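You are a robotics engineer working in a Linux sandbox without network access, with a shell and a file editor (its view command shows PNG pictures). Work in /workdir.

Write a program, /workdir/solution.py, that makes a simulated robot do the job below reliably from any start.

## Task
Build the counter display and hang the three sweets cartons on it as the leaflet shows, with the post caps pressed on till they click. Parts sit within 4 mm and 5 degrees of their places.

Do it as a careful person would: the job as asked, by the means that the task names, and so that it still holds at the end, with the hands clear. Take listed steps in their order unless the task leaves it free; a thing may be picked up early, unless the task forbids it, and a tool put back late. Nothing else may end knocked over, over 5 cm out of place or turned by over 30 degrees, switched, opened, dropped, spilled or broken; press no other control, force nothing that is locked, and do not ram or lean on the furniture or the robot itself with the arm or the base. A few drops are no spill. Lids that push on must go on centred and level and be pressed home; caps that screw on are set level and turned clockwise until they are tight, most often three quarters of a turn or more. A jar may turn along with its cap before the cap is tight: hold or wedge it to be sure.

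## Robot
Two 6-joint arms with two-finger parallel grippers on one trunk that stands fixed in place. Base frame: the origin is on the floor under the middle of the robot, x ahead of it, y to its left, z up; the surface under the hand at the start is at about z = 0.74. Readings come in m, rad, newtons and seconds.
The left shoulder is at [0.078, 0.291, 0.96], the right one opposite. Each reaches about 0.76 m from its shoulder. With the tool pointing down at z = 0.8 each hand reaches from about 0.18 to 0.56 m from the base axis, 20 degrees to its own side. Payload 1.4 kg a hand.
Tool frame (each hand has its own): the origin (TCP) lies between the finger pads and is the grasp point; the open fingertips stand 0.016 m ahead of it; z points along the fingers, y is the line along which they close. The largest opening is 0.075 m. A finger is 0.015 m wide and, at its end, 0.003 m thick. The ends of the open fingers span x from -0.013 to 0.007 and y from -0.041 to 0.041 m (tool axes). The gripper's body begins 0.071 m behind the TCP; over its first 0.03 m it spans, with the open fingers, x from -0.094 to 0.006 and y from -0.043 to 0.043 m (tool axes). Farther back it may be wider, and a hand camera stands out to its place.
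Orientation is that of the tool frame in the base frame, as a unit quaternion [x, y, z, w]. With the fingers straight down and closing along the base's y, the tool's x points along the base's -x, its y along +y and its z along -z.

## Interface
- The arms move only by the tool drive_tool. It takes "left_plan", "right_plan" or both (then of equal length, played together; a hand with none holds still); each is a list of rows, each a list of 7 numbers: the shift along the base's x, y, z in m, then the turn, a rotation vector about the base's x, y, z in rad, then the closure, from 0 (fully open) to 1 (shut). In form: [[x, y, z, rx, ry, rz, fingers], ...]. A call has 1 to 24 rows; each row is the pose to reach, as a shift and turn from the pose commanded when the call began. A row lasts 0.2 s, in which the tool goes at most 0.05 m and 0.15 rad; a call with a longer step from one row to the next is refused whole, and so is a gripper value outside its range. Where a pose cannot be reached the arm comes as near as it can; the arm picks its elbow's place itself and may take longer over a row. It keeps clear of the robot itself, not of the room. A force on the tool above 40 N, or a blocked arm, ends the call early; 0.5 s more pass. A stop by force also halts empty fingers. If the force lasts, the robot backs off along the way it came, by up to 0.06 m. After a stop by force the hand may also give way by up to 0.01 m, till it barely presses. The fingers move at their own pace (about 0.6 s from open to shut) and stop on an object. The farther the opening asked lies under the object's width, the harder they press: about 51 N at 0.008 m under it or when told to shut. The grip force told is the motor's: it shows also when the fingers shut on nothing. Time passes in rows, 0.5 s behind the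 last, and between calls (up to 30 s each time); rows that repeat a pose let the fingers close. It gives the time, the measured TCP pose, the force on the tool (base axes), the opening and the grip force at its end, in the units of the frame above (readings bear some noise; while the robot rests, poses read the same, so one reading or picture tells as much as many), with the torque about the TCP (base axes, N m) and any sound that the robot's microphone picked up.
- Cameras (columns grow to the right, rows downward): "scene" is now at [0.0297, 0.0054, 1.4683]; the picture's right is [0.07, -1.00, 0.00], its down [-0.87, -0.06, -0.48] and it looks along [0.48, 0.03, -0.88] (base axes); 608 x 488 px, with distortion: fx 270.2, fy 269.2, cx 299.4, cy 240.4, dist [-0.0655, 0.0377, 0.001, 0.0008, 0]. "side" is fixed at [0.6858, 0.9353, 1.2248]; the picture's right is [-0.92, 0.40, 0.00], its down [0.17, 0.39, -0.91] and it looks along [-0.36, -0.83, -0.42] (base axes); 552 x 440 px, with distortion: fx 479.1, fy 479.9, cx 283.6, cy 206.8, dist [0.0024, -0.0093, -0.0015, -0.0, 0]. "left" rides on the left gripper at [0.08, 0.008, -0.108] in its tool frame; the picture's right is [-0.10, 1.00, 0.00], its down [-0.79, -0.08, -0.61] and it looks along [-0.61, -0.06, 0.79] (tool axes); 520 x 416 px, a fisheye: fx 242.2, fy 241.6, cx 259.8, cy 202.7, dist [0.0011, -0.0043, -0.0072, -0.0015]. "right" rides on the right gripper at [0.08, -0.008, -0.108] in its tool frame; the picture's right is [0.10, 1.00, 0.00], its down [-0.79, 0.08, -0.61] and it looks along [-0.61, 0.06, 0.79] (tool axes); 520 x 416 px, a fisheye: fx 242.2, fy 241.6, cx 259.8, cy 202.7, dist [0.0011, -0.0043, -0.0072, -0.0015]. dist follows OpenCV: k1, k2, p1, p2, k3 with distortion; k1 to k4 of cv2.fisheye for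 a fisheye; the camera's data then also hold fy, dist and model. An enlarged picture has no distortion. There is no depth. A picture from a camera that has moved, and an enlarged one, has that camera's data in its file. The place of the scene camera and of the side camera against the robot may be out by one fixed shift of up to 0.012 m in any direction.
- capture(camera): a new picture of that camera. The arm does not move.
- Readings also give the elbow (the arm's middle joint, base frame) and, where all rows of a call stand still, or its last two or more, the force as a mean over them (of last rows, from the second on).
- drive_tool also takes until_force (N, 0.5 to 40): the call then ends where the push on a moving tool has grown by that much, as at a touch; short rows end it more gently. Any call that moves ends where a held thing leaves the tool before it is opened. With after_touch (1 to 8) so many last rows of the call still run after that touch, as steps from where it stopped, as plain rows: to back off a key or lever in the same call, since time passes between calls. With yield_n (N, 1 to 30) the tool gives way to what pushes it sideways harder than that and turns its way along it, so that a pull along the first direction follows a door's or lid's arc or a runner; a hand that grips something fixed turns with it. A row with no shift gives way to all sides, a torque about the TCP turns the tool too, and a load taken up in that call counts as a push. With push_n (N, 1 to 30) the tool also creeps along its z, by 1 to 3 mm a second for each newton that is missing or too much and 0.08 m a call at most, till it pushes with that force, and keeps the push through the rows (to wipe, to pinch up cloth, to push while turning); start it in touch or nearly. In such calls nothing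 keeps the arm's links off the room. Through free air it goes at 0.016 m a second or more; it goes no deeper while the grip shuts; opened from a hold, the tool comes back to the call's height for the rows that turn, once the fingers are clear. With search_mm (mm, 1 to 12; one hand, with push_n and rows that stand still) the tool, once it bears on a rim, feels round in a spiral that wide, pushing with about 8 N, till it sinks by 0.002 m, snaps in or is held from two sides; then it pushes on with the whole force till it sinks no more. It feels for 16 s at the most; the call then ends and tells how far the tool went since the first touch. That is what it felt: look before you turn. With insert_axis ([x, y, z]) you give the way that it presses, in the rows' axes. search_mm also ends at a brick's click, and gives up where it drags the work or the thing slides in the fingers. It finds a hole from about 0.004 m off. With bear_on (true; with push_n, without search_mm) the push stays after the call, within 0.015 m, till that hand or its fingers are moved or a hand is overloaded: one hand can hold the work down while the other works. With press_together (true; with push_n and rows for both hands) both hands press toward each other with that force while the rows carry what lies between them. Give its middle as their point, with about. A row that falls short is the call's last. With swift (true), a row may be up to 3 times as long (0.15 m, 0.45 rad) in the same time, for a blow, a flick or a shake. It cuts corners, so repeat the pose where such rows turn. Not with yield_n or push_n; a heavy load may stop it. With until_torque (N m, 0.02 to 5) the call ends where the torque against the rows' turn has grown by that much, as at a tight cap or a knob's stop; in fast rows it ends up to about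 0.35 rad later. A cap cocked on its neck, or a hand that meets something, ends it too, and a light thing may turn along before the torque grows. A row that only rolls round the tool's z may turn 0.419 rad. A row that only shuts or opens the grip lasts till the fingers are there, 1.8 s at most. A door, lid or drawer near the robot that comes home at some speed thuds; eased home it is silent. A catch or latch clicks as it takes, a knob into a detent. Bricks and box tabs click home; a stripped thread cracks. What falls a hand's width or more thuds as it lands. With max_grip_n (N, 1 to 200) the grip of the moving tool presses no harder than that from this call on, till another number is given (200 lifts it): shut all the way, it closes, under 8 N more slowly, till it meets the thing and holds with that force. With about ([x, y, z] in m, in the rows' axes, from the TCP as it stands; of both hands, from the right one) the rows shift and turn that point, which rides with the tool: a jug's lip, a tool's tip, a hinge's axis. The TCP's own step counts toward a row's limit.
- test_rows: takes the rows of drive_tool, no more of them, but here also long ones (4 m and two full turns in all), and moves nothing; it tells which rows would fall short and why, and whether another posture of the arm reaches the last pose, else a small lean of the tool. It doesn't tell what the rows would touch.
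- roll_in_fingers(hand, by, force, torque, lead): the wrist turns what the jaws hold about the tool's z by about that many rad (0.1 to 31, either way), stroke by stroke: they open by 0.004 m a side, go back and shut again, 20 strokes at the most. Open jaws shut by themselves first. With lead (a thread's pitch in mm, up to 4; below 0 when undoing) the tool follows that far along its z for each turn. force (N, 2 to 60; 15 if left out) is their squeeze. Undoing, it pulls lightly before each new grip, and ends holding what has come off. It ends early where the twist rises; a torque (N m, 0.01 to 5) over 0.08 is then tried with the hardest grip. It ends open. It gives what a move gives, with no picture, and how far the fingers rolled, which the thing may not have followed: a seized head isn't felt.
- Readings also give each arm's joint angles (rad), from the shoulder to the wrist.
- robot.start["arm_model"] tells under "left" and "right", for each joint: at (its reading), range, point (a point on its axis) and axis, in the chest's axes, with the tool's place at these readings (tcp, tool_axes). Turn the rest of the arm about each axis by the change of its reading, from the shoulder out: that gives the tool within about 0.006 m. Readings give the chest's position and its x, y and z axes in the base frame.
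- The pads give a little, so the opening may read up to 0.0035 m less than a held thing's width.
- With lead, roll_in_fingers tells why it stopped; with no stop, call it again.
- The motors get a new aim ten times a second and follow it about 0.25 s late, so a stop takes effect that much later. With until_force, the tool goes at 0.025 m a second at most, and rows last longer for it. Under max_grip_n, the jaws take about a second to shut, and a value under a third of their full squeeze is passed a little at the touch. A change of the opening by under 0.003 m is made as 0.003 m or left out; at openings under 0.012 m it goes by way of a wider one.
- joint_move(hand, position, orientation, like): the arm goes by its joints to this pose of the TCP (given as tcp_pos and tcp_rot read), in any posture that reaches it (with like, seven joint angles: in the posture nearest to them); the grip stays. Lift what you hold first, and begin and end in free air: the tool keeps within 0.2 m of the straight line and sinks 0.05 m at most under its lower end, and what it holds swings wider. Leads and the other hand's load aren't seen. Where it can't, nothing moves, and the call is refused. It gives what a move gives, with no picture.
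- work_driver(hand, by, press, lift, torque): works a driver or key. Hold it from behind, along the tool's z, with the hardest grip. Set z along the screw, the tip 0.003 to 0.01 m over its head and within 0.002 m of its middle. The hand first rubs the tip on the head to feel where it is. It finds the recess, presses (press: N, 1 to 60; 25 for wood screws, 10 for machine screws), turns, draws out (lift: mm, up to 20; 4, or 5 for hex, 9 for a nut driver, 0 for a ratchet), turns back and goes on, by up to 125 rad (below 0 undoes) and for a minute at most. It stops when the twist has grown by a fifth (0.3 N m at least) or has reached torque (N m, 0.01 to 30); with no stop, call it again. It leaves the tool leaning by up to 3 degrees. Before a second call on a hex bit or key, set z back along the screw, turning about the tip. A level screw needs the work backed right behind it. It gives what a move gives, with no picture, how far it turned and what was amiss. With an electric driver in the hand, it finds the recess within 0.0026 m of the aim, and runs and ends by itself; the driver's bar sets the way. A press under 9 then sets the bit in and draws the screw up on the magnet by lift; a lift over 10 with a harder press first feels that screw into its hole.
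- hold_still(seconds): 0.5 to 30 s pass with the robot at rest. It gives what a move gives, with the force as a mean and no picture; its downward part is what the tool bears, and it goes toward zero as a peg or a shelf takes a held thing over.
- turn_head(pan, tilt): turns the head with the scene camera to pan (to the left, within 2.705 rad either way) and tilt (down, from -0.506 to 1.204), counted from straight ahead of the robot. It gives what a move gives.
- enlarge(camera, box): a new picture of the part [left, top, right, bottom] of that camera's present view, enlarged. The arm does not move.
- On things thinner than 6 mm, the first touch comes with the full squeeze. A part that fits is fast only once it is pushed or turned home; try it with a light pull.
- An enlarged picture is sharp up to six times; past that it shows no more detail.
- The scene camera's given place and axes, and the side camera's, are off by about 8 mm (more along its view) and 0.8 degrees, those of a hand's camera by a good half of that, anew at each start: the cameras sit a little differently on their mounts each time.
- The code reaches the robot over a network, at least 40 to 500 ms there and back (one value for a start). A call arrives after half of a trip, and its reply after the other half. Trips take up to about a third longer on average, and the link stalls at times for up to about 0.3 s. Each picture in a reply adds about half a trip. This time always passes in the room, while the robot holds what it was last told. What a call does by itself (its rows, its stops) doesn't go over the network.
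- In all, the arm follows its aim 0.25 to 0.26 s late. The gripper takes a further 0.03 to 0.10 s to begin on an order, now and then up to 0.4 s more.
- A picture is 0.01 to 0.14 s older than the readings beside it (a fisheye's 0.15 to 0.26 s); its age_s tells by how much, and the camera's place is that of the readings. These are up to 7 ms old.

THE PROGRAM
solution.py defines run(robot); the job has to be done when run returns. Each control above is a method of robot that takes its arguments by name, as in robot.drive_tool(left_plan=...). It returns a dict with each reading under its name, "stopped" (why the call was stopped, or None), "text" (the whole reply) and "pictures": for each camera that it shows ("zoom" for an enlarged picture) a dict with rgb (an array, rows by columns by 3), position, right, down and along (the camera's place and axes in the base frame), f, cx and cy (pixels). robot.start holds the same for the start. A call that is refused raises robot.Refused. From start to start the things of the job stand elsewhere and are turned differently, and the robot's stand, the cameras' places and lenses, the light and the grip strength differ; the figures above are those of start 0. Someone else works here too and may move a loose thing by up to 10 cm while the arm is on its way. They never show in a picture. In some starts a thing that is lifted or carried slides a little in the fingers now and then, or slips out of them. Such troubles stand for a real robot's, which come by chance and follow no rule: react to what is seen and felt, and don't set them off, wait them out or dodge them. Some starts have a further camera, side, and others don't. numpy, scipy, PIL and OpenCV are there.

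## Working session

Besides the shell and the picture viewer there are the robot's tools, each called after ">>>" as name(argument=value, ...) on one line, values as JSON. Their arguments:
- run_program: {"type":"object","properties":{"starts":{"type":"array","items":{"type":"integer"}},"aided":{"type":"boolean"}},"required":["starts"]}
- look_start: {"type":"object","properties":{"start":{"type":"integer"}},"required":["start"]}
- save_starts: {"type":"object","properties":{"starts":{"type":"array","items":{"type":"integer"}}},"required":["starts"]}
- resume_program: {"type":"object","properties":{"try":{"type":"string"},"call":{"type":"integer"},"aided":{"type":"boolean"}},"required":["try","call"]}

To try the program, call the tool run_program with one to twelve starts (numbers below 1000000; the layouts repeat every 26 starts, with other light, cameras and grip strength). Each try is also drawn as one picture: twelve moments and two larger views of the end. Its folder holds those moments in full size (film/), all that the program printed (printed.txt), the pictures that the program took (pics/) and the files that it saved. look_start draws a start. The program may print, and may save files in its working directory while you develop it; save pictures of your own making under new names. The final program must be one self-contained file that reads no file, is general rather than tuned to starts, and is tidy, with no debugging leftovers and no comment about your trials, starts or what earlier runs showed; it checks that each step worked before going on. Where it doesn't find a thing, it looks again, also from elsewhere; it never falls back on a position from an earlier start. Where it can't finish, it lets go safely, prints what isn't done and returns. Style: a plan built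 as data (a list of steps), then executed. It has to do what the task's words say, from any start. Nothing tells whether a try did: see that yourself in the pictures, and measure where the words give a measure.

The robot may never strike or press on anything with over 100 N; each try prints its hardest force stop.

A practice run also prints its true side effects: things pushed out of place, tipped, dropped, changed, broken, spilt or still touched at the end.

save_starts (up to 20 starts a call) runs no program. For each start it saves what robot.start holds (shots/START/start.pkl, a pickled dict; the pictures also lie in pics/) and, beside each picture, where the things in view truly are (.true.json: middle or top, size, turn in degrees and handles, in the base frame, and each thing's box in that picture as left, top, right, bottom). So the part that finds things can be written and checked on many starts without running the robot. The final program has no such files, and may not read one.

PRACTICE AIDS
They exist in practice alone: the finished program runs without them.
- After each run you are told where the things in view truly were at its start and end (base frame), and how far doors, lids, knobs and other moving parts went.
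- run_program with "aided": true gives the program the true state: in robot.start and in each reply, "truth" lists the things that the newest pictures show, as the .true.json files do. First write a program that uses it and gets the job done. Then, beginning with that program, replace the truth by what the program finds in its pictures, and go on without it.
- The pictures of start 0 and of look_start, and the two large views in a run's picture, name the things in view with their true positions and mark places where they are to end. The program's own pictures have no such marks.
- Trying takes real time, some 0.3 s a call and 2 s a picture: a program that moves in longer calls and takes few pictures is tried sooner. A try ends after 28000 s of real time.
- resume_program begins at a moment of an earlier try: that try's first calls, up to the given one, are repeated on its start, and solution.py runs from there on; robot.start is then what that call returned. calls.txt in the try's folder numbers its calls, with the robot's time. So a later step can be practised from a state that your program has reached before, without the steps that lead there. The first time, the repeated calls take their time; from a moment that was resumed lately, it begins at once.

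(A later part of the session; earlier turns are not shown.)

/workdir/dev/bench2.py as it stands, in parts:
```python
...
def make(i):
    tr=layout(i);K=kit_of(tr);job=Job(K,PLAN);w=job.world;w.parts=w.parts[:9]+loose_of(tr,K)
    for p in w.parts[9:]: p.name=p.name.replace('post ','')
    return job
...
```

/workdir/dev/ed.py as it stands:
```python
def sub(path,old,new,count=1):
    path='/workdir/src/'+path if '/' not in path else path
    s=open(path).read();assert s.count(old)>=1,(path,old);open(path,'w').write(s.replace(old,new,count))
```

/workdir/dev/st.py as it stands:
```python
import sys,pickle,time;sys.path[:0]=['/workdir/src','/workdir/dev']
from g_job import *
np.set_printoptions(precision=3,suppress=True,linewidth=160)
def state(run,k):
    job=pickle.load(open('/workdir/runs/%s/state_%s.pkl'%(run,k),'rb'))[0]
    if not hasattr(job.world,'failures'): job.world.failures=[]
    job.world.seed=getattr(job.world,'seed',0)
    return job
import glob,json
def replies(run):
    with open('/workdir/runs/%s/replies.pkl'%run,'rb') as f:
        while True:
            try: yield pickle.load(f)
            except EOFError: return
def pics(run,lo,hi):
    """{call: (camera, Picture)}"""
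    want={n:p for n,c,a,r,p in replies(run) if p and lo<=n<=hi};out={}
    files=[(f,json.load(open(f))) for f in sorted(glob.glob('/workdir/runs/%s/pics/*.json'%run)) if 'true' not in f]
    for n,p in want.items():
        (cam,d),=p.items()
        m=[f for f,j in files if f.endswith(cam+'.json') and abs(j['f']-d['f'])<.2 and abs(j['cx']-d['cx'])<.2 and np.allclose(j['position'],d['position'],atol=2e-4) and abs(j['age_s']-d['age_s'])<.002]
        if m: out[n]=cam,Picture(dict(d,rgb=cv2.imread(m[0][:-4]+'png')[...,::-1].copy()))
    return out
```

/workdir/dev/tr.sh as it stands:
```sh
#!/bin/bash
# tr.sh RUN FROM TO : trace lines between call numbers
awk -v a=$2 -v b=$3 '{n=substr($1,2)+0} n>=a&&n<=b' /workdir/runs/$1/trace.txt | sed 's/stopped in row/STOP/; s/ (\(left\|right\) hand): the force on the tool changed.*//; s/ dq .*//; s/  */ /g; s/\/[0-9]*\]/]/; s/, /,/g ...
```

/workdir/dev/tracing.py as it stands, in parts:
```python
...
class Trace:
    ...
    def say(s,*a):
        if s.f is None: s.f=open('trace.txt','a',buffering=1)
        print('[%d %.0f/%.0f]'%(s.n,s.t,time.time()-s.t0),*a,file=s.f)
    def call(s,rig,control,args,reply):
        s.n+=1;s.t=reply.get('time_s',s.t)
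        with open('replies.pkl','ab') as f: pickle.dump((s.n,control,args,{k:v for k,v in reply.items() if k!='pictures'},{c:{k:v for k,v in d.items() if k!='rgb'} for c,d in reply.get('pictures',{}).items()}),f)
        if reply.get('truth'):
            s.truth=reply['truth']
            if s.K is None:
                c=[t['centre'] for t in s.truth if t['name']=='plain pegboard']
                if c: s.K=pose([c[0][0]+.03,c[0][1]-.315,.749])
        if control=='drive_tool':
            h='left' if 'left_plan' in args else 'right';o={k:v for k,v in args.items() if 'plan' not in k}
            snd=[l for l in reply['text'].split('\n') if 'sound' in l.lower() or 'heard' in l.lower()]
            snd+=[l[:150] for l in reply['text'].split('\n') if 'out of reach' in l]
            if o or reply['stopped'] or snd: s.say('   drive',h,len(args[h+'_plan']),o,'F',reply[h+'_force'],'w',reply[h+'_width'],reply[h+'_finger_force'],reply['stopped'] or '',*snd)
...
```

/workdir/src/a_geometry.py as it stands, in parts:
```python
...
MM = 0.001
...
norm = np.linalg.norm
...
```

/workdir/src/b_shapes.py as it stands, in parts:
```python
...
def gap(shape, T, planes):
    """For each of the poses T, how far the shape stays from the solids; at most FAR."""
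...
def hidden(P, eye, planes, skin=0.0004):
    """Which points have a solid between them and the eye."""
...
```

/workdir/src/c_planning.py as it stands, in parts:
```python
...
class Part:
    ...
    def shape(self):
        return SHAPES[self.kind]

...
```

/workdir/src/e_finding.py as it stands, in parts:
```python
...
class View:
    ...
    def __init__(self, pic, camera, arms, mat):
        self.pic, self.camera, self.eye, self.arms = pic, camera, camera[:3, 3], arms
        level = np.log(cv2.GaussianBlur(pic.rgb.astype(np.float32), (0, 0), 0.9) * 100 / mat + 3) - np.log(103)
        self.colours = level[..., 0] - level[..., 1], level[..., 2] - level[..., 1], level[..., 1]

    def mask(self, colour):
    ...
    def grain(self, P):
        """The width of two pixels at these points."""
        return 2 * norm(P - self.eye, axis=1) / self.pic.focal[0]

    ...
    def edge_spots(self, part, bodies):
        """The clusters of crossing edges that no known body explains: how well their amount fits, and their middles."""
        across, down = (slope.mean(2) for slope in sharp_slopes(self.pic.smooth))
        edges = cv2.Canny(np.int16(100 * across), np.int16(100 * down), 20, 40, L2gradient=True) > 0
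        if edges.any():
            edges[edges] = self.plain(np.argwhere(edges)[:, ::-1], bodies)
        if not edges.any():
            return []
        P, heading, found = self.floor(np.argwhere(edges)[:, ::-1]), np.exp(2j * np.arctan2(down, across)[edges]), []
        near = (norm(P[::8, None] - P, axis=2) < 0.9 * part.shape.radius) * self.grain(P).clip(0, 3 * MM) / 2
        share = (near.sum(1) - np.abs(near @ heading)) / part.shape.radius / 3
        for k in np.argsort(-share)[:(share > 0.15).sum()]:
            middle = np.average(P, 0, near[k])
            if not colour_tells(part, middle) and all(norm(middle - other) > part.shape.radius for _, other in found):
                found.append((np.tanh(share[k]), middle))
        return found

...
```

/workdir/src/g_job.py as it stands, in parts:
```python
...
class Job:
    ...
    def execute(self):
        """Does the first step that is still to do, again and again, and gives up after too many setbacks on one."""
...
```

```bash
cd /workdir; cat src/a_geometry.py | sed -n 20,147p | grep -v '^$' | head -130; sed -n 1,95p src/b_shapes.py | grep -v '^$'
```

```text
# ---------------------------------------------------------------- geometry
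X, Y, Z = np.eye(3)
MM = 0.001
DEG = np.pi / 180
HANDS = ("left", "right")
norm = np.linalg.norm
def unit(v):
    return np.asarray(v, float) / norm(v, axis=-1, keepdims=True)
def ramp(value, none, full):
    return np.clip((value - none) / (full - none), 0, 1)
def rot(axis, angle):
    """Turn about a unit axis; an array of angles gives an array of matrices."""
    K = np.array([[0, -axis[2], axis[1]], [axis[2], 0, -axis[0]], [-axis[1], axis[0], 0]], float)
    a = np.asarray(angle, float)[..., None, None]
    return np.eye(3) + np.sin(a) * K + (1 - np.cos(a)) * (K @ K)
def pose(p=(0, 0, 0), R=np.eye(3)):
    p = np.asarray(p, float)
    T = np.zeros(np.broadcast_shapes(p.shape[:-1], R.shape[:-2]) + (4, 4))
    T[..., :3, :3], T[..., :3, 3], T[..., 3, 3] = R, p, 1
    return T
def at(x=0, y=0, z=0, R=np.eye(3)):
    return pose(np.array([x, y, z]) * MM, R)
def turn(axis, degrees):
    return pose(R=rot(axis, np.asarray(degrees) * DEG))
def inv(T):
    R = np.swapaxes(T[..., :3, :3], -1, -2)
    return pose(-(R @ T[..., :3, 3:])[..., 0], R)
def apply(T, P):
    P = np.asarray(P, float)
    shift = T[..., :3, 3] if P.ndim == 1 else T[..., None, :3, 3]
    return P @ np.swapaxes(T[..., :3, :3], -1, -2) + shift
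def twist(d):
    return pose(d[..., :3], Rotation.from_rotvec(d[..., 3:]).as_matrix())
def untwist(T):
    return np.concatenate([T[..., :3, 3], Rotation.from_matrix(T[..., :3, :3]).as_rotvec()], -1)
def step_between(A, B):
    """Shift and turn from pose A to pose B, in the outer frame's axes."""
    return untwist(pose(B[..., :3, 3] - A[..., :3, 3], B[..., :3, :3] @ np.swapaxes(A[..., :3, :3], -1, -2)))
def sigmas(shift_mm, turn_deg):
    return np.r_[np.ones(3) * shift_mm * MM, np.ones(3) * turn_deg * DEG]
def straight(A, B, shift=0.02, angle=0.12):
    """Poses on the straight way from A to B, with B but without A."""
    d = step_between(A, B)
    n = int(max(norm(d[:3]) / shift, norm(d[3:]) / angle)) + 1
    D = twist(d * np.arange(1, n + 1)[:, None] / n)
    return pose(A[:3, 3] + D[:, :3, 3], D[:, :3, :3] @ A[:3, :3])
# ---------------------------------------------------------------- arms
DOWN = np.diag([-1.0, 1, -1])
JOINT_LOW = np.array([-2.583, -1.5359, 0.035, -1.5359, 0.035, -2.0595])
JOINT_HIGH = np.array([3.019, 2.0595, 3.054, 1.5359, 3.1067, 2.0595])
UPPER, FOREARM, WRIST = 0.264, np.array([0.245, 0, 0.06]), 0.074
FORE_ANGLE = np.arctan2(FOREARM[2], FOREARM[0])
WRIST_TO_TCP = np.array([0.044, 0, 0.1663])
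STIFFNESS = np.array([350, 350, 300, 12.5, 13.5, 13.5])     # N m per rad
PARKED = np.array([-1.1, -0.05, 1.55, 1.35, np.pi / 2, 0])
def links(side, q):
    """Frames of the six links in the shoulder's frame; the last is the tool's. side: 1 left, -1 right."""
    q = np.moveaxis(q, -1, 0)
    steps = (pose(R=rot(Z, -side * q[0])),
             pose([0.02, 0, 0], rot(Y, q[1])),
             pose([0, 0, UPPER], rot(Y, q[2] - np.pi / 2)),
             pose(FOREARM, rot(Y, q[3] - np.pi / 2)),
             pose([0, 0, -WRIST], rot(X, side * (q[4] - np.pi / 2))),
             pose(R=rot(Z, side * q[5]) @ DOWN) @ pose(WRIST_TO_TCP))
    return list(itertools.accumulate(steps, np.matmul))
def joints_for(side, T):
    """Joint angles for tool poses in the shoulder's frame. Out of reach, the elbow is left straight."""
    R = T[..., :3, :3]
    W = T[..., :3, 3] - R @ WRIST_TO_TCP
    azimuth = np.arctan2(W[..., 1], W[..., 0])
    R = rot(Z, -azimuth) @ R
    pitch, yaw = np.arctan2(R[..., 0, 2], -R[..., 2, 2]), np.arcsin(np.clip(R[..., 1, 2], -1, 1))
    out = np.hypot(W[..., 0], W[..., 1]) - 0.02 - WRIST * np.sin(pitch)
    up = W[..., 2] + WRIST * np.cos(pitch)
    far = np.hypot(out, up)
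    shoulder = np.arctan2(out, up) - np.arccos(np.clip((UPPER**2 + far**2 - FOREARM @ FOREARM) / (2 * UPPER * far), -1, 1))
    lean = FORE_ANGLE - np.arctan2(up - UPPER * np.cos(shoulder), out - UPPER * np.sin(shoulder))
    M = rot(X, -yaw) @ rot(Y, pitch) @ R @ DOWN
    return np.stack([-side * azimuth, shoulder, lean - shoulder + np.pi / 2, np.pi / 2 - pitch - lean,
                     np.pi / 2 + side * yaw, side * np.arctan2(M[..., 1, 0], M[..., 0, 0])], -1)
def gravity_load(side, q):
    """Torque of the arm's own weight about each joint."""
    F = links(side, q)
    masses = ((1, 1.2, [0, 0, 0.13]), (2, 1.0, [0.12, 0, 0.05]), (3, 0.45, [0.01, 0, -0.06]),
              (4, 0.4, [0, 0, -0.035]), (5, 0.6, [-0.04, 0, -0.085]))
    axes = (-side * Z, F[1][:3, 1], F[2][:3, 1], F[3][:3, 1], side * F[4][:3, 0], side * F[4][:3, 2])
    load = np.zeros(6)
    for link, mass, centre in masses:
        for j in range(link + 1):
            r = apply(F[link], centre) - F[min(j, 4)][:3, 3]
            load[j] += 9.81 * mass * (r[0] * axes[j][1] - r[1] * axes[j][0])
    return load
from a_geometry import *  # DEV
# ---------------------------------------------------------------- shapes
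FACES, GROUP = 12, 16
FAR = 0.04
class Shape:
    """Edges to look for, convex solids that hide and obstruct, and surface points that must stay clear."""
    def __init__(self, *pieces, spacing=10, pad=0):
        edges = [e for edges, _ in pieces for e in edges]
        self.edges = np.array([e[:2] for e in edges], float).reshape(-1, 2, 3) * MM
        self.radii = np.array([e[2] if len(e) > 2 else 0 for e in edges]) * MM
        hulls = [ConvexHull(np.array(v, float) * MM) for _, solids in pieces for v in solids]
        self.planes = np.array([self._planes(h) for h in hulls]).reshape(-1, FACES, 4)
        self.corners = np.vstack([h.points for h in hulls] or [self.edges.reshape(-1, 3)])
        self.hulls = [h.points for h in hulls]
        self.centre = (self.corners.min(0) + self.corners.max(0)) / 2
        self.radius = norm(self.corners - self.centre, axis=1).max()
        self.pad = pad * MM
        if hulls:
            groups = np.array(self._groups(np.vstack([self._skin(h, spacing * MM) for h in hulls])))
            self.points = groups.reshape(-1, 3)
            self.groups = np.ascontiguousarray(np.insert(groups, 3, 1, axis=2).transpose(0, 2, 1), np.float32)
            self.middles = self.groups.mean(2)
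            self.spreads = norm(self.groups - self.middles[..., None], axis=1).max(1)
    def bare(self):
        """The same shape with no edges to look for."""
        other = copy.copy(self)
        other.edges, other.radii = self.edges[:0], self.radii[:0]
        return other
    @staticmethod
    def _planes(hull):
        bounds = np.vstack([np.c_[np.eye(3), -hull.max_bound], np.c_[-np.eye(3), hull.min_bound]])
        planes = np.unique(hull.equations.round(6) + 0.0, axis=0)
        extra = [b for b in bounds if (planes[:, :3] @ b[:3]).max() < 0.999]
        return np.resize(np.vstack([planes, *extra]), (FACES, 4))
    @staticmethod
    def _skin(hull, spacing):
        found = []
        for a, b, c in hull.points[hull.simplices]:
            for u in np.linspace(0, 1, int(max(norm(b - a), norm(c - a)) / spacing * 2) + 2):
                found.append(np.linspace(a + u * (b - a), a + u * (c - a), int(u * norm(c - b) / spacing * 2) + 2))
        found = np.vstack(found)
        depth = np.sort(found @ Shape._planes(hull)[:, :3].T + Shape._planes(hull)[:, 3], axis=1)
        found = found[np.argsort(-(depth > -1e-6).sum(1), kind="stable")]
        return np.vstack([hull.points, found[np.unique((found / spacing).round(), axis=0, return_index=True)[1]]])
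    @staticmethod
    def _groups(points):
        if len(points) <= GROUP:
            return [np.resize(points, (GROUP, 3))]
        points = points[np.argsort(points[:, np.ptp(points, axis=0).argmax()])]
        half = GROUP * max(1, round(len(points) / GROUP / 2))
        return Shape._groups(points[:half]) + Shape._groups(points[half:])
def loop(P):
    return [(P[i - 1], P[i]) for i in range(len(P))]
def prism(A, B):
    return loop(A) + loop(B) + list(zip(A, B)), [list(A) + list(B)]
def rect(x, y, z):
    return [(x[0], y[0], z), (x[1], y[0], z), (x[1], y[1], z), (x[0], y[1], z)]
def box(x, y, z):
    return prism(rect(x, y, z[0]), rect(x, y, z[1]))
def plate(x, outline):
    return prism(*[[(face, y, z) for y, z in outline] for face in x])
def rounded(edges, radius):
    """The outlines of rods along these edges, which lie to either side as seen from the camera."""
    return [(a, b, s * radius) for a, b in edges for s in (1, -1)]
def span(half, middle=0):
    return middle - half, middle + half
def lines(piece):
    return piece[0], []
```

```bash
cd /workdir/dev; cat > mem.py <<'E'
import tracemalloc,resource,sys,functools,collections
peaks=collections.Counter();stack=[]
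def wrap(owner,name):
    f=getattr(owner,name)
    @functools.wraps(f)
    def g(*a,**k):
        cur,pk=tracemalloc.get_traced_memory()
        if stack: stack[-1]=max(stack[-1],pk)
        tracemalloc.reset_peak();stack.append(0)
        try: return f(*a,**k)
        finally:
            pk=max(stack.pop(),tracemalloc.get_traced_memory()[1]);peaks[name]=max(peaks[name],(pk-cur)>>20)
            if stack: stack[-1]=max(stack[-1],pk)
    setattr(owner,name,g)
def rss(): return resource.getrusage(resource.RUSAGE_SELF).ru_maxrss>>10
if __name__=='__main__':
    import bench2,c_planning as c
    print('after import',rss())
    tracemalloc.start()
    for n in 'reach pickups hopes showing route free_spots riddance asides enders'.split(): wrap(c.World,n)
    for n in '__init__ best_chain'.split(): wrap(c.Router,n)
    wrap(c.Wayfinder,'find');wrap(c,'gap');wrap(c,'random_grasps');wrap(c,'all_grasps')
    job=bench2.make(int(sys.argv[1]));job.execute();print(peaks,rss())
E
OMP_NUM_THREADS=1 timeout 550 python3 mem.py 19 2>&1 | tail -3 | cut -c1-600
```

```text
after import 98
Counter({'all_grasps': 149, 'gap': 147, 'free_spots': 96, 'route': 96, '__init__': 96, 'reach': 92, 'pickups': 92, 'random_grasps': 65, 'asides': 64, 'hopes': 57, 'find': 21, 'enders': 20, 'showing': 15, 'best_chain': 0}) 275
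```

```bash
cd /workdir; sed -n 95,238p src/b_shapes.py | grep -v '^$'
```

```text
def solid(piece):
    return [], piece[1]
def planes_of(bodies):
    """The solids of (shape, pose) pairs as planes in the outer frame."""
    return np.concatenate([np.zeros((0, FACES, 4))] + [shape.planes @ inv(T) for shape, T in bodies])
def gap(shape, T, planes):
    """For each of the poses T, how far the shape stays from the solids; at most FAR."""
    out = np.full(len(T), FAR)
    if not len(planes) or not len(T):
        return out
    planes, T = planes.astype(np.float32), T.astype(np.float32)
    centres = T @ np.append(shape.centre, 1).astype(np.float32)
    s, i = np.nonzero((np.swapaxes(planes, 0, 1) @ centres.T).max(0) < FAR + shape.radius + shape.pad)
    local = planes[s] @ T[i]
    g, k = np.nonzero((shape.middles @ local.transpose(1, 2, 0)).max(0) < FAR / 2 + shape.spreads[:, None] + shape.pad)
    distances = np.ascontiguousarray(np.swapaxes(local[k] @ shape.groups[g], 0, 1))
    np.minimum.at(out, i[k], distances.max(0).min(1) - shape.pad)
    return out
def hidden(P, eye, planes, skin=0.0004):
    """Which points have a solid between them and the eye."""
    at_eye = planes @ np.append(eye, 1)
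    outside = at_eye.max(1) + 2 * min(skin, 0) > 0
    planes, at_eye = planes[outside], at_eye[outside]
    height = (planes[..., :3] @ P.T + planes[..., 3:] + skin).astype(np.float32)
    rise = at_eye[..., None].astype(np.float32) + skin - height
    t = -height / np.where(np.abs(rise) < 1e-9, 1e-9, rise)
    return (np.where(rise < 0, t, 0).max(1).clip(0) < np.where(rise >= 0, t, 1).min(1).clip(None, 1)).any(0)
# ---------------------------------------------------------------- the robot's shape
OPEN = 0.075
HAND_SIGHT = np.array([-0.61, 0, 0.79])
def finger(s, z, x, thick, **kw):
    return Shape(solid(prism(*[rect((x[i], 7), (0, s * thick[i]), z[i]) for i in (0, 1)])), **kw)
FINGERS = {s: [finger(s, (16, -15), (-5, -34), (3, 10), spacing=3.5),
               finger(s, (-15, -62), (-34, -100), (10, 29), spacing=9, pad=0.5)] for s in (1, -1)}
PALM = Shape(solid(box((-94, 7), span(43), (-85, -62))), solid(box((-90, -12), span(31), (-190, -85))),
             solid(box((-15, 75), span(14), (-131, -117))), solid(box((71, 105), span(23), (-140, -104))), spacing=12, pad=3)
LIMBS = [Shape(solid(box(*size)), spacing=28, pad=8) for size in (
    (span(45, 10), span(48), (-110, 40)), (span(42), span(46), (-40, 305)),
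    ((-10, 250), span(38), (18, 98)), ((-35, 100), span(38), (-108, 38)))]
def hand_bodies(T, width):
    """The hand's shapes with their poses, for tool poses T and openings."""
    shift = np.asarray(width)[..., None] * Y / 2
    return [(PALM, T)] + [(shape, T @ pose(s * shift)) for s in (1, -1) for shape in FINGERS[s]]
TRUNK = Shape(solid(box((-80, 138), span(455), (795, 848))), solid(box((-65, 15), span(40), (848, 1400))),
              solid(box((-70, 70), span(70), (1400, 1520))))
# The arms refuse to come nearer to the trunk than this, going by their own readings.
GUARD = Shape(solid(prism(*[[(x, y, z) for x, z in ((-100, 775), (148, 775), (160, 787), (160, 858), (148, 870), (-100, 870))]
                            for y in span(478)])), solid(box((-65, 40), span(65), (848, 1400))), spacing=2000)
# ---------------------------------------------------------------- the kit
TABLE_Z, MAT_Z = -9, 749
POST_X, POST_Y, POST_TOP = 25, 120, 260
NOTCHES = (70, 0, -70)
HOLDERS = ((95, -230), (95, -320))
RACK_Y, RACKS = 315, {"sign": -120, "plain": -30, "notched": 60}
RAIL_Y, RAIL_TOP = (-220, -290, -360), 50
MAT_X, MAT_Y = (-210, 150), span(450)
TABLE_X, TABLE_Y = (-255, 470), (-630, 560)
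MAT = Shape(box(MAT_X, MAT_Y, (TABLE_Z + 0.5, 0)), spacing=1000)
STANDS = Shape(*[box(span(21.5, x), span(23.5, y), (0, 30)) for x, y in HOLDERS],
               *[box((x + s * 4, x + s * 11.7), span(70, RACK_Y), (0, 17.5)) for x in RACKS.values() for s in (-1, 1)],
               box(span(3), span(95, RAIL_Y[1]), (0, RAIL_TOP)), spacing=1000)
FOOT = Shape(box(span(64.7), span(149.8), (2.3, 9.8)),
             *[box(span(13.8, POST_X), span(15.8, s * POST_Y), (9.8, 45)) for s in (-1, 1)], spacing=1000)
TABLE = Shape(solid(box((-250, 600), (-600, 1500), (-60, TABLE_Z))), spacing=2000)
ROOM = Shape(solid(prism(rect((165, 420), (40, 520), TABLE_Z), rect((260, 420), (40, 520), 270))),
             solid(box((170, 500), (480, 1200), (TABLE_Z, 150))), solid(box((-40, 170), (540, 1200), (TABLE_Z, 10))),
             solid(box((480, 600), span(1500), (-100, 1500))), spacing=2000)
def slots():
    return [(loop([(x, -2.5, z - 5.5), (x, 2.5, z - 5.5), (x, 2.5, z + 5.5), (x, -2.5, z + 5.5)]), [])
            for x in (-10.1, 10.1) for z in 45 + 20 * np.arange(9)]
def notched_board():
    top = [(-114, 85)]
    for y in sorted(NOTCHES):
        top += [(y - 12.5, 85), (y - 10.5, 81), (y - 10.5, 77), (y + 10.5, 77), (y + 10.5, 81), (y + 12.5, 85)]
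    top.append((114, 85))
    teeth = [solid(plate(span(3), t)) for t in ([(-114, 77)] + top[:4], top[4:10], top[10:16], top[16:] + [(114, 77)])]
    return Shape(lines(plate(span(3), [(-114, 0)] + top + [(114, 0)])), solid(box(span(3), span(114), (0, 77))), *teeth)
def carton():
    tab = [(-26, 65), (-26, 89), (-19, 96), (19, 96), (26, 89), (26, 65)]
    hole = [(-12, 71), (-12, 80), (0, 88), (12, 80), (12, 71)]
    frame = ([(-26, 65), (-26, 71), (26, 71), (26, 65)], [(-26, 88), (-26, 89), (-19, 96), (19, 96), (26, 89), (26, 88)],
             *[[(s * 26, 71), (s * 26, 88), (s * 12, 88), (s * 12, 71)] for s in (1, -1)])
    return Shape(box(span(17), span(26), (0, 50)), prism(rect(span(17), span(26), 50), rect(span(1.5), span(26), 65.5)),
                 lines(plate(span(1.5), tab)), lines(plate(span(1.5), hole)), *[solid(plate(span(1.5), f)) for f in frame])
def hook():
    def rod(a, b):
        ring = [2 * np.array([0, np.cos(t), np.sin(t)]) for t in np.arange(4) * np.pi / 2]
        return rounded([(a, b)], 2), [[end + r for end in (a, b) for r in ring]]
    root, knee, tip = np.array([[-6.7, 0, -30], [-52.8, 0, -30], [-59.4, 0, -24.8]])
    end = tip + 2.05 * rot(unit(tip - knee), np.arange(8) * np.pi / 4) @ Y
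    return Shape(box((-6.7, -3.7), span(10), (-40, 0)), box(span(6.7), span(10), (0, 4)), box((3.7, 6.7), span(10), (-17, 0)),
                 rod(root, knee), rod(knee, tip), (loop(end), []), spacing=5)
def cap():
    crown = rounded(loop(rect(span(10.2), span(12.2), 13)), 2)
    mouth = loop(rect(span(10.3), span(12.3), 0))
    return Shape(box(span(12.35), span(14.35), (0, 8)), (crown + mouth, []), solid(box(span(12.5), span(14.5), (8, 13.2))),
                 solid(prism(rect(span(12.5), span(14.5), 13.2), rect(span(10.6), span(12.6), 15.2))), spacing=6)
SHAPES = {
    "foot": FOOT,
    "post": Shape(box((-10, -3.4), span(12), (0, 250)), box((3.4, 10), span(12), (0, 250)),
                  solid(box(span(4), span(5), (0, 250))), *slots()),
    "plain": Shape(box(span(3), span(114), (0, 70))),
    "notched": notched_board(),
    "sign": Shape(box(span(3), span(114), (0, 50))),
    "hook": hook(),
    "cap": cap(),
    "carton": carton(),
}
```

```bash
cd /workdir; cp -r src dev/src_1420; cat > /tmp/e1.py <<'E'
from ed import sub
sub('src/b_shapes.py','''        return out
    planes, T = planes.astype(np.float32), T.astype(np.float32)
''','''        return out
    if len(T) > 2 * BATCH:
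        return np.concatenate([gap(shape, some, planes) for some in np.array_split(T, len(T) // BATCH)])
    planes, T = planes.astype(np.float32), T.astype(np.float32)
''')
sub('src/b_shapes.py','''    at_eye = planes @ np.append(eye, 1)
    outside''','''    if len(P) > 2 * BATCH:
        return np.concatenate([hidden(some, eye, planes, skin) for some in np.array_split(P, len(P) // BATCH)])
    at_eye = planes @ np.append(eye, 1)
    outside''')
sub('src/b_shapes.py','''FAR = 0.04
''','''FAR = 0.04
BATCH = 250     # poses or points that are worked on at once, to spare memory
''')
sub('src/e_finding.py','''        near = (norm(P[::8, None] - P, axis=2) < 0.9 * part.shape.radius) * self.grain(P).clip(0, 3 * MM) / 2
        share = (near.sum(1) - np.abs(near @ heading)) / part.shape.radius / 3
        for k in np.argsort(-share)[:(share > 0.15).sum()]:
            middle = np.average(P, 0, near[k])
''','''        length, centres = self.grain(P).clip(0, 3 * MM) / 2, P[::max(8, len(P) // 1000)]

        def near(centre):
            return (norm(P - centre, axis=1) < 0.9 * part.shape.radius) * length

        share = np.array([w.sum() - abs(w @ heading) for w in map(near, centres)]) / part.shape.radius / 3
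        for k in np.argsort(-share)[:(share > 0.15).sum()]:
            middle = np.average(P, 0, near(centres[k]))
''')
sub('src/e_finding.py','''level[..., 2] - level[..., 1], level[..., 1]
''','''level[..., 2] - level[..., 1], level[..., 1].copy()
''')
sub('dev/tracing.py','''        s.n+=1;s.t=reply.get('time_s',s.t)
''','''        s.n+=1;s.t=reply.get('time_s',s.t)
        m=__import__('resource').getrusage(0).ru_maxrss>>10
        if m>getattr(s,'mem',0)+25: s.mem=m;s.say('MEM',m)
''')
E
PYTHONPATH=dev python3 /tmp/e1.py; cd dev;  time OMP_NUM_THREADS=1 timeout 550 python3 mem.py 19 2>&1 | tail -3 | cut -c1-600
```

```text
after import 99
Counter({'random_grasps': 65, 'pickups': 65, 'route': 58, '__init__': 58, 'hopes': 57, 'reach': 46, 'gap': 45, 'find': 21, 'enders': 20, 'all_grasps': 19, 'showing': 15, 'asides': 13, 'free_spots': 10, 'best_chain': 0}) 168
real	0m23.557s
user	0m23.124s
sys	0m0.320s
```

```bash
cd /workdir; cat dev/capflip.py | head -20; dev/tr.sh 024_start215 365 460 170 | grep -v 'miss\|drive' | head -50
```

```text
from t12 import *
def setup(d):
    w=World.__new__(World);w.place(d['kit'])
    for a,b in zip(w.arms,d['bases']): a.base=b
    w.parts=[Part(k,k,T,s and (SEATS.get(s) or resting(T)),c) for k,T,s,c in d['world']]
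    arms=[b for i,a in enumerate(w.arms) for b in a.bodies(d['joints'][i],d['width'] if i==d['hand'] else OPEN)]
    V=[View(p,c,arms,d['mat']['scene' if c[2,3]>.65 and p.told[2,3]>1.4 else HANDS[d['hand']]]) for p,c in zip(d['pics'],d['cameras'])]
    return w,V
def stat(T,v,bodies):
    facing=-T[:3,2]@unit(v.eye-T[:3,3])
    if facing<.25: return None
    t=np.linspace(-.6,.6,6);ring=np.vstack([np.c_[t*0+s,t,t*0] for s in(1,-1)]+[np.c_[t,t*0+s,t*0] for s in(1,-1)])
    P=np.array([apply(T,ring*[r,r+2,0]*MM) for r in(10.5,11,11.5,7,8,9)])
    ok=v.clear(P.reshape(-1,3),bodies).reshape(6,-1).all(0)
    if ok.sum()<8: return None
    L=v.sample(v.colours[2],P.reshape(-1,3)).reshape(6,-1)[:,ok]
    d=np.median(L[:3],0)-np.median(L[3:],0)
    return facing,ok.sum(),*np.percentile(d,[25,50]),np.median(L[3:])
if __name__=='__main__':
  R=[]
[369 656] look088 l m0.65/434 cam[-0.1 -0.0 -0.4 -0.0 0.0 -0.1] | cap q0.77 d[0.3 0.3 0.8 -0.3 0.2 -0.5] ERR[0.6,-0.0,-0.1] yaw-0 tilt 0/0
[369 656] sits cap [ 0.3 0.3 0.8 -0.3 0.2 -0.5]
[369 656] STATE 9 call 369
[369 656] press left [ 0.26 -0.22 -0.94] [ 0.05 -0.97 0.24] 0.7
[373 661] look089 l m0.66/560 cam[0.4 -0.9 -0.2 -0.0 -0.0 0.1] | cap q0.74 d[0.2 0.2 -0.4 0.2 0.0 0.3] ERR[0.9,0.2,-0.5] yaw0 tilt 0/0
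[379 670] cap 7 [-0.5 1. 0. 7.2 -3.5 2.2] [-0.1,0.2,7.2]
[380 671] cap 13 [-2. 1.9 -2.2 12.2 7.5 5.4] [1.3,1.6,15.0]
[381 673] cap 17 [-2.5 2.2 -3.3 14.2 10.3 6. ] [0.9,-0.1,17.5]
[386 676] look090 l m0.65/567 cam[0.1 -0.6 -0.2 -0.0 0.0 0.1] | cap q0.72 d[-0.1 -0.3 -1.2 0.0 0.2 -0.2] ERR[0.7,-0.1,-0.7] yaw-0 tilt 1/0
[386 676] STATE 10 call 386
[396 681] found cap None v1.00 m0.17(t0) v0.25 m0.28(t180) v0.23 m0.28(t180)
[398 689] look092 l m0.58/266 cam[0.1 -0.1 -0.3 -0.1 0.0 -0.0]
[398 689] found cap None v1.00 m0.19(t0) v0.41 m0.41(t94) v0.41 m0.41(t93)
[398 689] found cap None v1.00 m0.19(t0) v0.41 m0.41(t94) v0.41 m0.41(t93)
[398 689] found cap None v1.00 m0.19(t0) v0.41 m0.41(t94) v0.41 m0.41(t93)
[398 689] found cap None v1.00 m0.19(t0) v0.41 m0.41(t94) v0.41 m0.41(t93)
[401 715] look097 r m0.60/196 cam[-0.3 0.4 0.7 -0.0 -0.0 -0.0]
[401 715] found cap None v1.00 m0.19(t1) v0.41 m0.41(t94) v0.41 m0.41(t93)
[403 724] look099 r m0.59/205 cam[0.0 0.3 0.2 0.0 -0.2 0.0]
[403 724] found cap None v1.00 m0.19(t1) v0.44 m0.44(t90) v0.44 m0.43(t89)
[405 733] look101 r m0.56/214 cam[0.0 0.2 -0.2 0.0 -0.0 0.1]
[405 733] found cap None v1.00 m0.19(t1) v0.44 m0.44(t90) v0.44 m0.43(t89)
[407 744] look103 r m0.63/100 cam[-0.0 0.2 0.4 -0.1 0.1 -0.0]
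[407 744] found cap None v1.00 m0.19(t1) v0.44 m0.44(t90) v0.44 m0.43(t89)
[408 758] TROUBLE no cap is to be found 
[416 758] found cap None v1.00 m0.17(t1) v0.25 m0.28(t0) v0.26 m0.28(t180)
[418 766] look106 l m0.58/269 cam[0.2 -0.2 -0.6 -0.1 0.1 -0.0]
[418 766] found cap None v1.00 m0.17(t1) v0.41 m0.42(t93) v0.41 m0.41(t93)
[418 766] found cap None v1.00 m0.17(t1) v0.41 m0.42(t93) v0.41 m0.41(t93)
[418 766] found cap None v1.00 m0.17(t1) v0.41 m0.42(t93) v0.41 m0.41(t93)
[418 766] found cap None v1.00 m0.17(t1) v0.41 m0.42(t93) v0.41 m0.41(t93)
[421 792] look111 r m0.61/197 cam[-0.2 0.6 0.6 -0.0 0.1 -0.0]
[421 792] found cap None v1.00 m0.19(t1) v0.41 m0.42(t93) v0.41 m0.41(t93)
[423 801] look113 r m0.59/201 cam[-0.4 0.0 -0.4 0.0 -0.2 0.0]
[423 801] found cap None v1.00 m0.19(t1) v0.43 m0.43(t89) v0.42 m0.37(t92)
[425 811] look115 r m0.56/213 cam[-0.0 -0.1 0.2 0.0 -0.0 0.1]
[425 811] found cap None v1.00 m0.19(t1) v0.43 m0.43(t89) v0.42 m0.37(t92)
[427 822] look117 r m0.64/98 cam[-0.1 0.3 0.6 -0.1 0.1 -0.0]
[427 822] found cap None v1.00 m0.19(t1) v0.43 m0.43(t89) v0.42 m0.37(t92)
[437 835] found cap None v1.00 m0.17(t0) v0.20 m0.36(t99) v0.32 m0.28(t0)
[439 844] look120 l m0.57/262 cam[0.1 -0.3 -0.2 -0.1 0.1 -0.0]
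[439 844] found cap None v1.00 m0.20(t1) v0.42 m0.37(t90) v0.40 m0.42(t94)
[439 844] found cap None v1.00 m0.20(t1) v0.42 m0.37(t90) v0.40 m0.42(t94)
[439 844] found cap None v1.00 m0.20(t1) v0.42 m0.37(t90) v0.40 m0.42(t94)
[439 844] found cap None v1.00 m0.20(t1) v0.42 m0.37(t90) v0.40 m0.42(t94)
[442 870] look125 r m0.61/196 cam[0.1 0.3 0.5 -0.0 0.0 -0.1]
[442 870] found cap None v1.00 m0.23(t1) v0.42 m0.37(t90) v0.40 m0.42(t94)
[444 878] look127 r m0.59/202 cam[-0.4 0.1 -0.4 0.0 -0.2 0.0]
[444 878] found cap None v1.00 m0.23(t1) v0.42 m0.44(t90) v0.43 m0.44(t90)
[446 887] look129 r m0.56/215 cam[-0.0 -0.3 -0.2 0.1 0.0 0.0]
```

```bash
cd /workdir; dev/tr.sh 024_start215 0 366 190 | grep -i 'found cap\|TROUBLE\|leg cap\|gone\|way round\|STATE' | head -40;  dev/tr.sh 024_start215 0 45 190 | grep  'look0' | cut -c1-80; cat dev/m.py; cat dev/t12.py | head -20
```

```text
[11 6] way round 0.00 -1.00 1.00 
[11 6] found cap [64.0,-276.0,8.0] ERR[0.4,-0.1,-0.4] yaw1 tilt 0/0 v0.83 m0.56(t0) v0.83 m0.61(t3) v0.83 m0.61(t4)
[11 6] found cap None v0.22 m0.22(t90) v0.26 m0.24(t94) v0.30 m0.19(t180)
[29 50] way round 0.00 -1.00 2.00 
[29 50] found cap [64.0,-276.0,8.0] ERR[0.2,0.1,-0.3] yaw2 tilt 0/0 v0.87 m0.59(t0) v0.87 m0.59(t0) v0.87 m0.59(t0)
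[29 50] way round 0.00 0.00 0.00 
[29 50] found cap [-221.0,294.0,4.0] ERR[6.9,-0.1,0.6] yaw3 tilt 94/90 v0.48 m0.46(t94) v0.48 m0.45(t94) v0.48 m0.38(t91)
[29 50] STATE 0 call 29
[52 107] STATE 1 call 52
[74 136] STATE 2 call 74
[123 221] STATE 3 call 123
[150 262] STATE 4 call 150
[180 305] STATE 5 call 180
[206 345] STATE 6 call 206
[265 438] STATE 7 call 265
[293 473] STATE 8 call 293
[294 473] leg cap 3.9 left at [-10.0,0.0,10.0] z [0.98,0.0,-0.17] w29 -> top 0 [25.0,120.0,252.0]
[298 481] found cap None v0.23 m0.50(t92) v0.24 m0.53(t93) v0.24 m0.53(t93)
[298 481] TROUBLE the cap is not where it was 
[307 486] found cap None v1.00 m0.27(t1) v1.00 m0.12(t0) v0.21 m0.41(t99)
[309 493] found cap None v1.00 m0.27(t1) v1.00 m0.23(t1) v0.39 m0.39(t94)
[309 493] found cap None v1.00 m0.27(t1) v1.00 m0.23(t1) v0.39 m0.39(t94)
[311 505] found cap None v1.00 m0.17(t1) v1.00 m0.11(t0) v0.39 m0.39(t94)
[311 505] found cap None v1.00 m0.17(t1) v1.00 m0.11(t0) v0.39 m0.39(t94)
[314 526] found cap None v1.00 m0.23(t1) v1.00 m0.11(t0) v0.39 m0.39(t94)
[316 536] found cap None v1.00 m0.23(t1) v1.00 m0.22(t0) v0.43 m0.43(t89)
[318 546] found cap None v1.00 m0.23(t1) v1.00 m0.23(t1) v0.43 m0.43(t89)
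[320 557] found cap None v1.00 m0.23(t1) v1.00 m0.23(t1) v0.43 m0.43(t89)
[322 571] leg cap 10.3 right at [-6.0,-0.0,20.0] z [0.01,0.04,-1.0] w30 -> table [-107.0,-241.0,0.0]
[326 578] way round 0.00 -1.50 2.80 
[326 578] found cap [64.0,-276.0,8.0] ERR[0.1,0.0,-0.3] yaw0 tilt 0/0 v0.83 m0.78(t0) v0.83 m0.78(t0) v0.87 m0.76(t0)
[333 593] way round 0.00 -1.44 2.74 
[333 593] leg cap 5.9 right at [-5.0,0.0,19.0] z [-0.06,0.01,-1.0] w30 -> table [-107.0,-241.0,0.0]
[340 607] way round 0.00 -1.00 2.30 
[340 607] found cap [-106.0,-243.0,8.0] ERR[-0.3,0.0,-0.2] yaw0 tilt 0/0 v0.87 m0.79(t0) v0.87 m0.79(t0) v0.88 m0.80(t3)
[340 607] leg cap 2.2 left at [-4.0,0.0,20.0] z [0.5,0.0,-0.87] w29 -> top 0 [25.0,120.0,252.0]
[347 624] way round 0.00 -1.00 2.30 
[347 624] found cap [-106.0,-243.0,8.0] ERR[-0.3,-0.2,0.1] yaw0 tilt 0/0 v0.86 m0.80(t0) v0.86 m0.80(t0) v0.85 m0.77(t1)
[357 642] way round 0.00 -2.00 3.30 
[357 642] leg cap 0.7 left at [-2.0,-0.0,21.0] z [0.51,-0.01,-0.86] w29 -> top 0 [25.0,120.0,252.0]
[13 19] look006 l m0.51/237 cam[-8.9 -14.4 -11.0 -4.4 -0.8 0.0]
[15 21] look007 l m0.47/157 cam[0.0 0.6 2.9 -0.1 0.1 0.5]
[17 24] look008 l m0.48/247 cam[-3.6 -2.9 -0.2 -0.1 -0.1 -0.1]
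[19 27] look009 l m0.54/164 cam[0.8 4.2 4.5 -0.3 -0.2 -0.0]
[22 36] look010 r m0.66/142 cam[-2.0 -15.3 -6.2 -1.8 -3.5 5.4]
[24 39] look011 r m0.62/246 cam[4.7 -0.6 -1.5 -0.1 -0.2 -0.1]
[26 41] look012 r m0.63/206 cam[1.5 -3.3 0.4 0.3 -0.1 -0.1]
[28 45] look013 r m0.62/209 cam[0.7 0.4 1.7 -0.1 0.0 -0.3]
[34 82] look019 r m0.73/294 cam[-1.7 1.7 5.0 0.1 0.2 0.2] | post q0.74 d[0.2 0.0
[40 89] look020 r m0.68/332 cam[-0.5 -0.7 0.4 0.1 -0.1 0.0] | post q0.62 d[0.1 0
[42 96] look021 r m0.60/65 cam[0.3 -0.1 -2.2 -0.0 0.2 0.1] | post q0.65 d[0.2 -0
import sys,cv2,numpy as np
# m.py run scale looks...
run=sys.argv[1];k=float(sys.argv[2])
ims=[cv2.resize(cv2.imread(f'/workdir/runs/{run}/looks/{int(n):03d}.jpg'),None,fx=k,fy=k,interpolation=cv2.INTER_AREA) for n in sys.argv[3:]]
w=max(i.shape[1] for i in ims)
cv2.imwrite('/tmp/a.png',np.vstack([np.pad(i,((0,0),(0,w-i.shape[1]),(0,0))) for i in ims]))
# refit saved looks (first doubted part only) with variants; compare with truth
from st import *
import d_vision,tracing
CROWDED=d_vision.crowded
def load(f):
    d=pickle.load(open(f,'rb'))
    for p in d['pics']: p.smooth=cv2.GaussianBlur(np.sqrt(p.rgb.astype(np.float32)+4),(0,0),.7)
    return d
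def refit(d):
    kind=d['kinds'][0];shape=SHAPES[kind];T0=d['poses'][0]
    others=[(SHAPES[k].bare(),T) for k,T,s,c in d['world'] if T is not None and norm(T-d['found'][0])>1e-6]+hand_bodies(d['tool'],d['width'])
    others=[(s.bare(),T) for s,T in others]
    C=pose(shape.centre);T0=d['found'][0]
    place=lambda x:(d['cameras'],np.array([T0@C@twist(x)@inv(C)]+[T for s,T in others]))
    fit=fit_edges(d['pics'],[shape]+[s for s,T in others],place,d['doubts'][0])
    return place(fit.x)[1][0],fit.quality(0)
def err(d,T):
    kind=d['kinds'][0];c=apply(T,SHAPES[kind].centre)
    ts=[t for t in d['truth'] if tracing.NAMES[kind] in t['name'] and 'tilt' in t]
    if not ts: return None
```

```bash
cd /workdir; dev/tr.sh 024_start215 293 300 200 | head -20; ls runs/024_start215/looks | tr '\n' ' ' | cut -c380-700; cd dev; python3 m.py 024_start215 0.8 68 69 18 2>&1 | tail -1
```

```text
[293 473] look061 l m0.58/514 cam[0.1 0.5 1.5 0.0 -0.1 0.0] | sign q0.62 d[-0.2 -0.8 -0.3 -0.1 -0.5 0.2] ERR[0.5,-0.0,-0.3] yaw0 tilt 0/0
[293 473] sits sign [-0.2 -0.8 -0.3 -0.1 -0.5 0.2]
[293 473] STATE 8 call 293
[294 473] leg cap 3.9 left at [-10.0,0.0,10.0] z [0.98,0.0,-0.17] w29 -> top 0 [25.0,120.0,252.0]
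[295 481] miss l 22 [-2.7,-0.3,3.2] [-0.3,-0.3,-0.2]
[298 481] look062 l m0.68/119 cam[-0.3 0.5 0.0 -0.1 -0.1 0.2]
[298 481] found cap None v0.23 m0.50(t92) v0.24 m0.53(t93) v0.24 m0.53(t93)
[298 481] TROUBLE the cap is not where it was 
[299 486] miss l 12 [-0.7,2.8,-0.5] [0.0,0.2,0.4]
.pkl 030.jpg 030.pkl 031.jpg 031.pkl 032.jpg 032.pkl 033.jpg 033.pkl 034.jpg 034.pkl 035.jpg 035.pkl 036.jpg 036.pkl 037.jpg 037.pkl 038.jpg 038.pkl 039.jpg 039.pkl 040.jpg 040.pkl 041.jpg 041.pkl 042.jpg 042.pkl 043.jpg 043.pkl 044.jpg 044.pkl 045.jpg 045.pkl 046.jpg 046.pkl 047.jpg 047.pkl 048.jpg 048.pkl 049.jpg 049.
```

```bash
cd /workdir/dev; python3 m.py 024_start215 1 62 63 18 2>&1 | tail -1; cat lk.py
```

```text
# lk.py RUN look colour : pictures and colour masks of a look
from capflip import *
d=load('/workdir/runs/%s/looks/%03d.pkl'%(sys.argv[1],int(sys.argv[2])));w,V=setup(d)
rows=[np.hstack([cv2.resize(v.pic.rgb[...,::-1],(400,320)) for v in V]),np.hstack([cv2.resize(np.dstack([v.mask(sys.argv[3])*255]*3).astype(np.uint8),(400,320)) for v in V])]
cv2.imwrite('/tmp/a.png',np.vstack(rows));print(d['mat'])
part=[p for p in w.loose() if p.colour==sys.argv[3]][0]
for v in V:
    P=apply(part.pose,part.shape.points);P=P[v.clear(P,w.standing())|v.clear(P,w.standing([part]))]
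    print(len(P),[np.percentile(v.sample(c,P),[20,50,80]).round(2) for c in v.colours] if len(P) else '')
```

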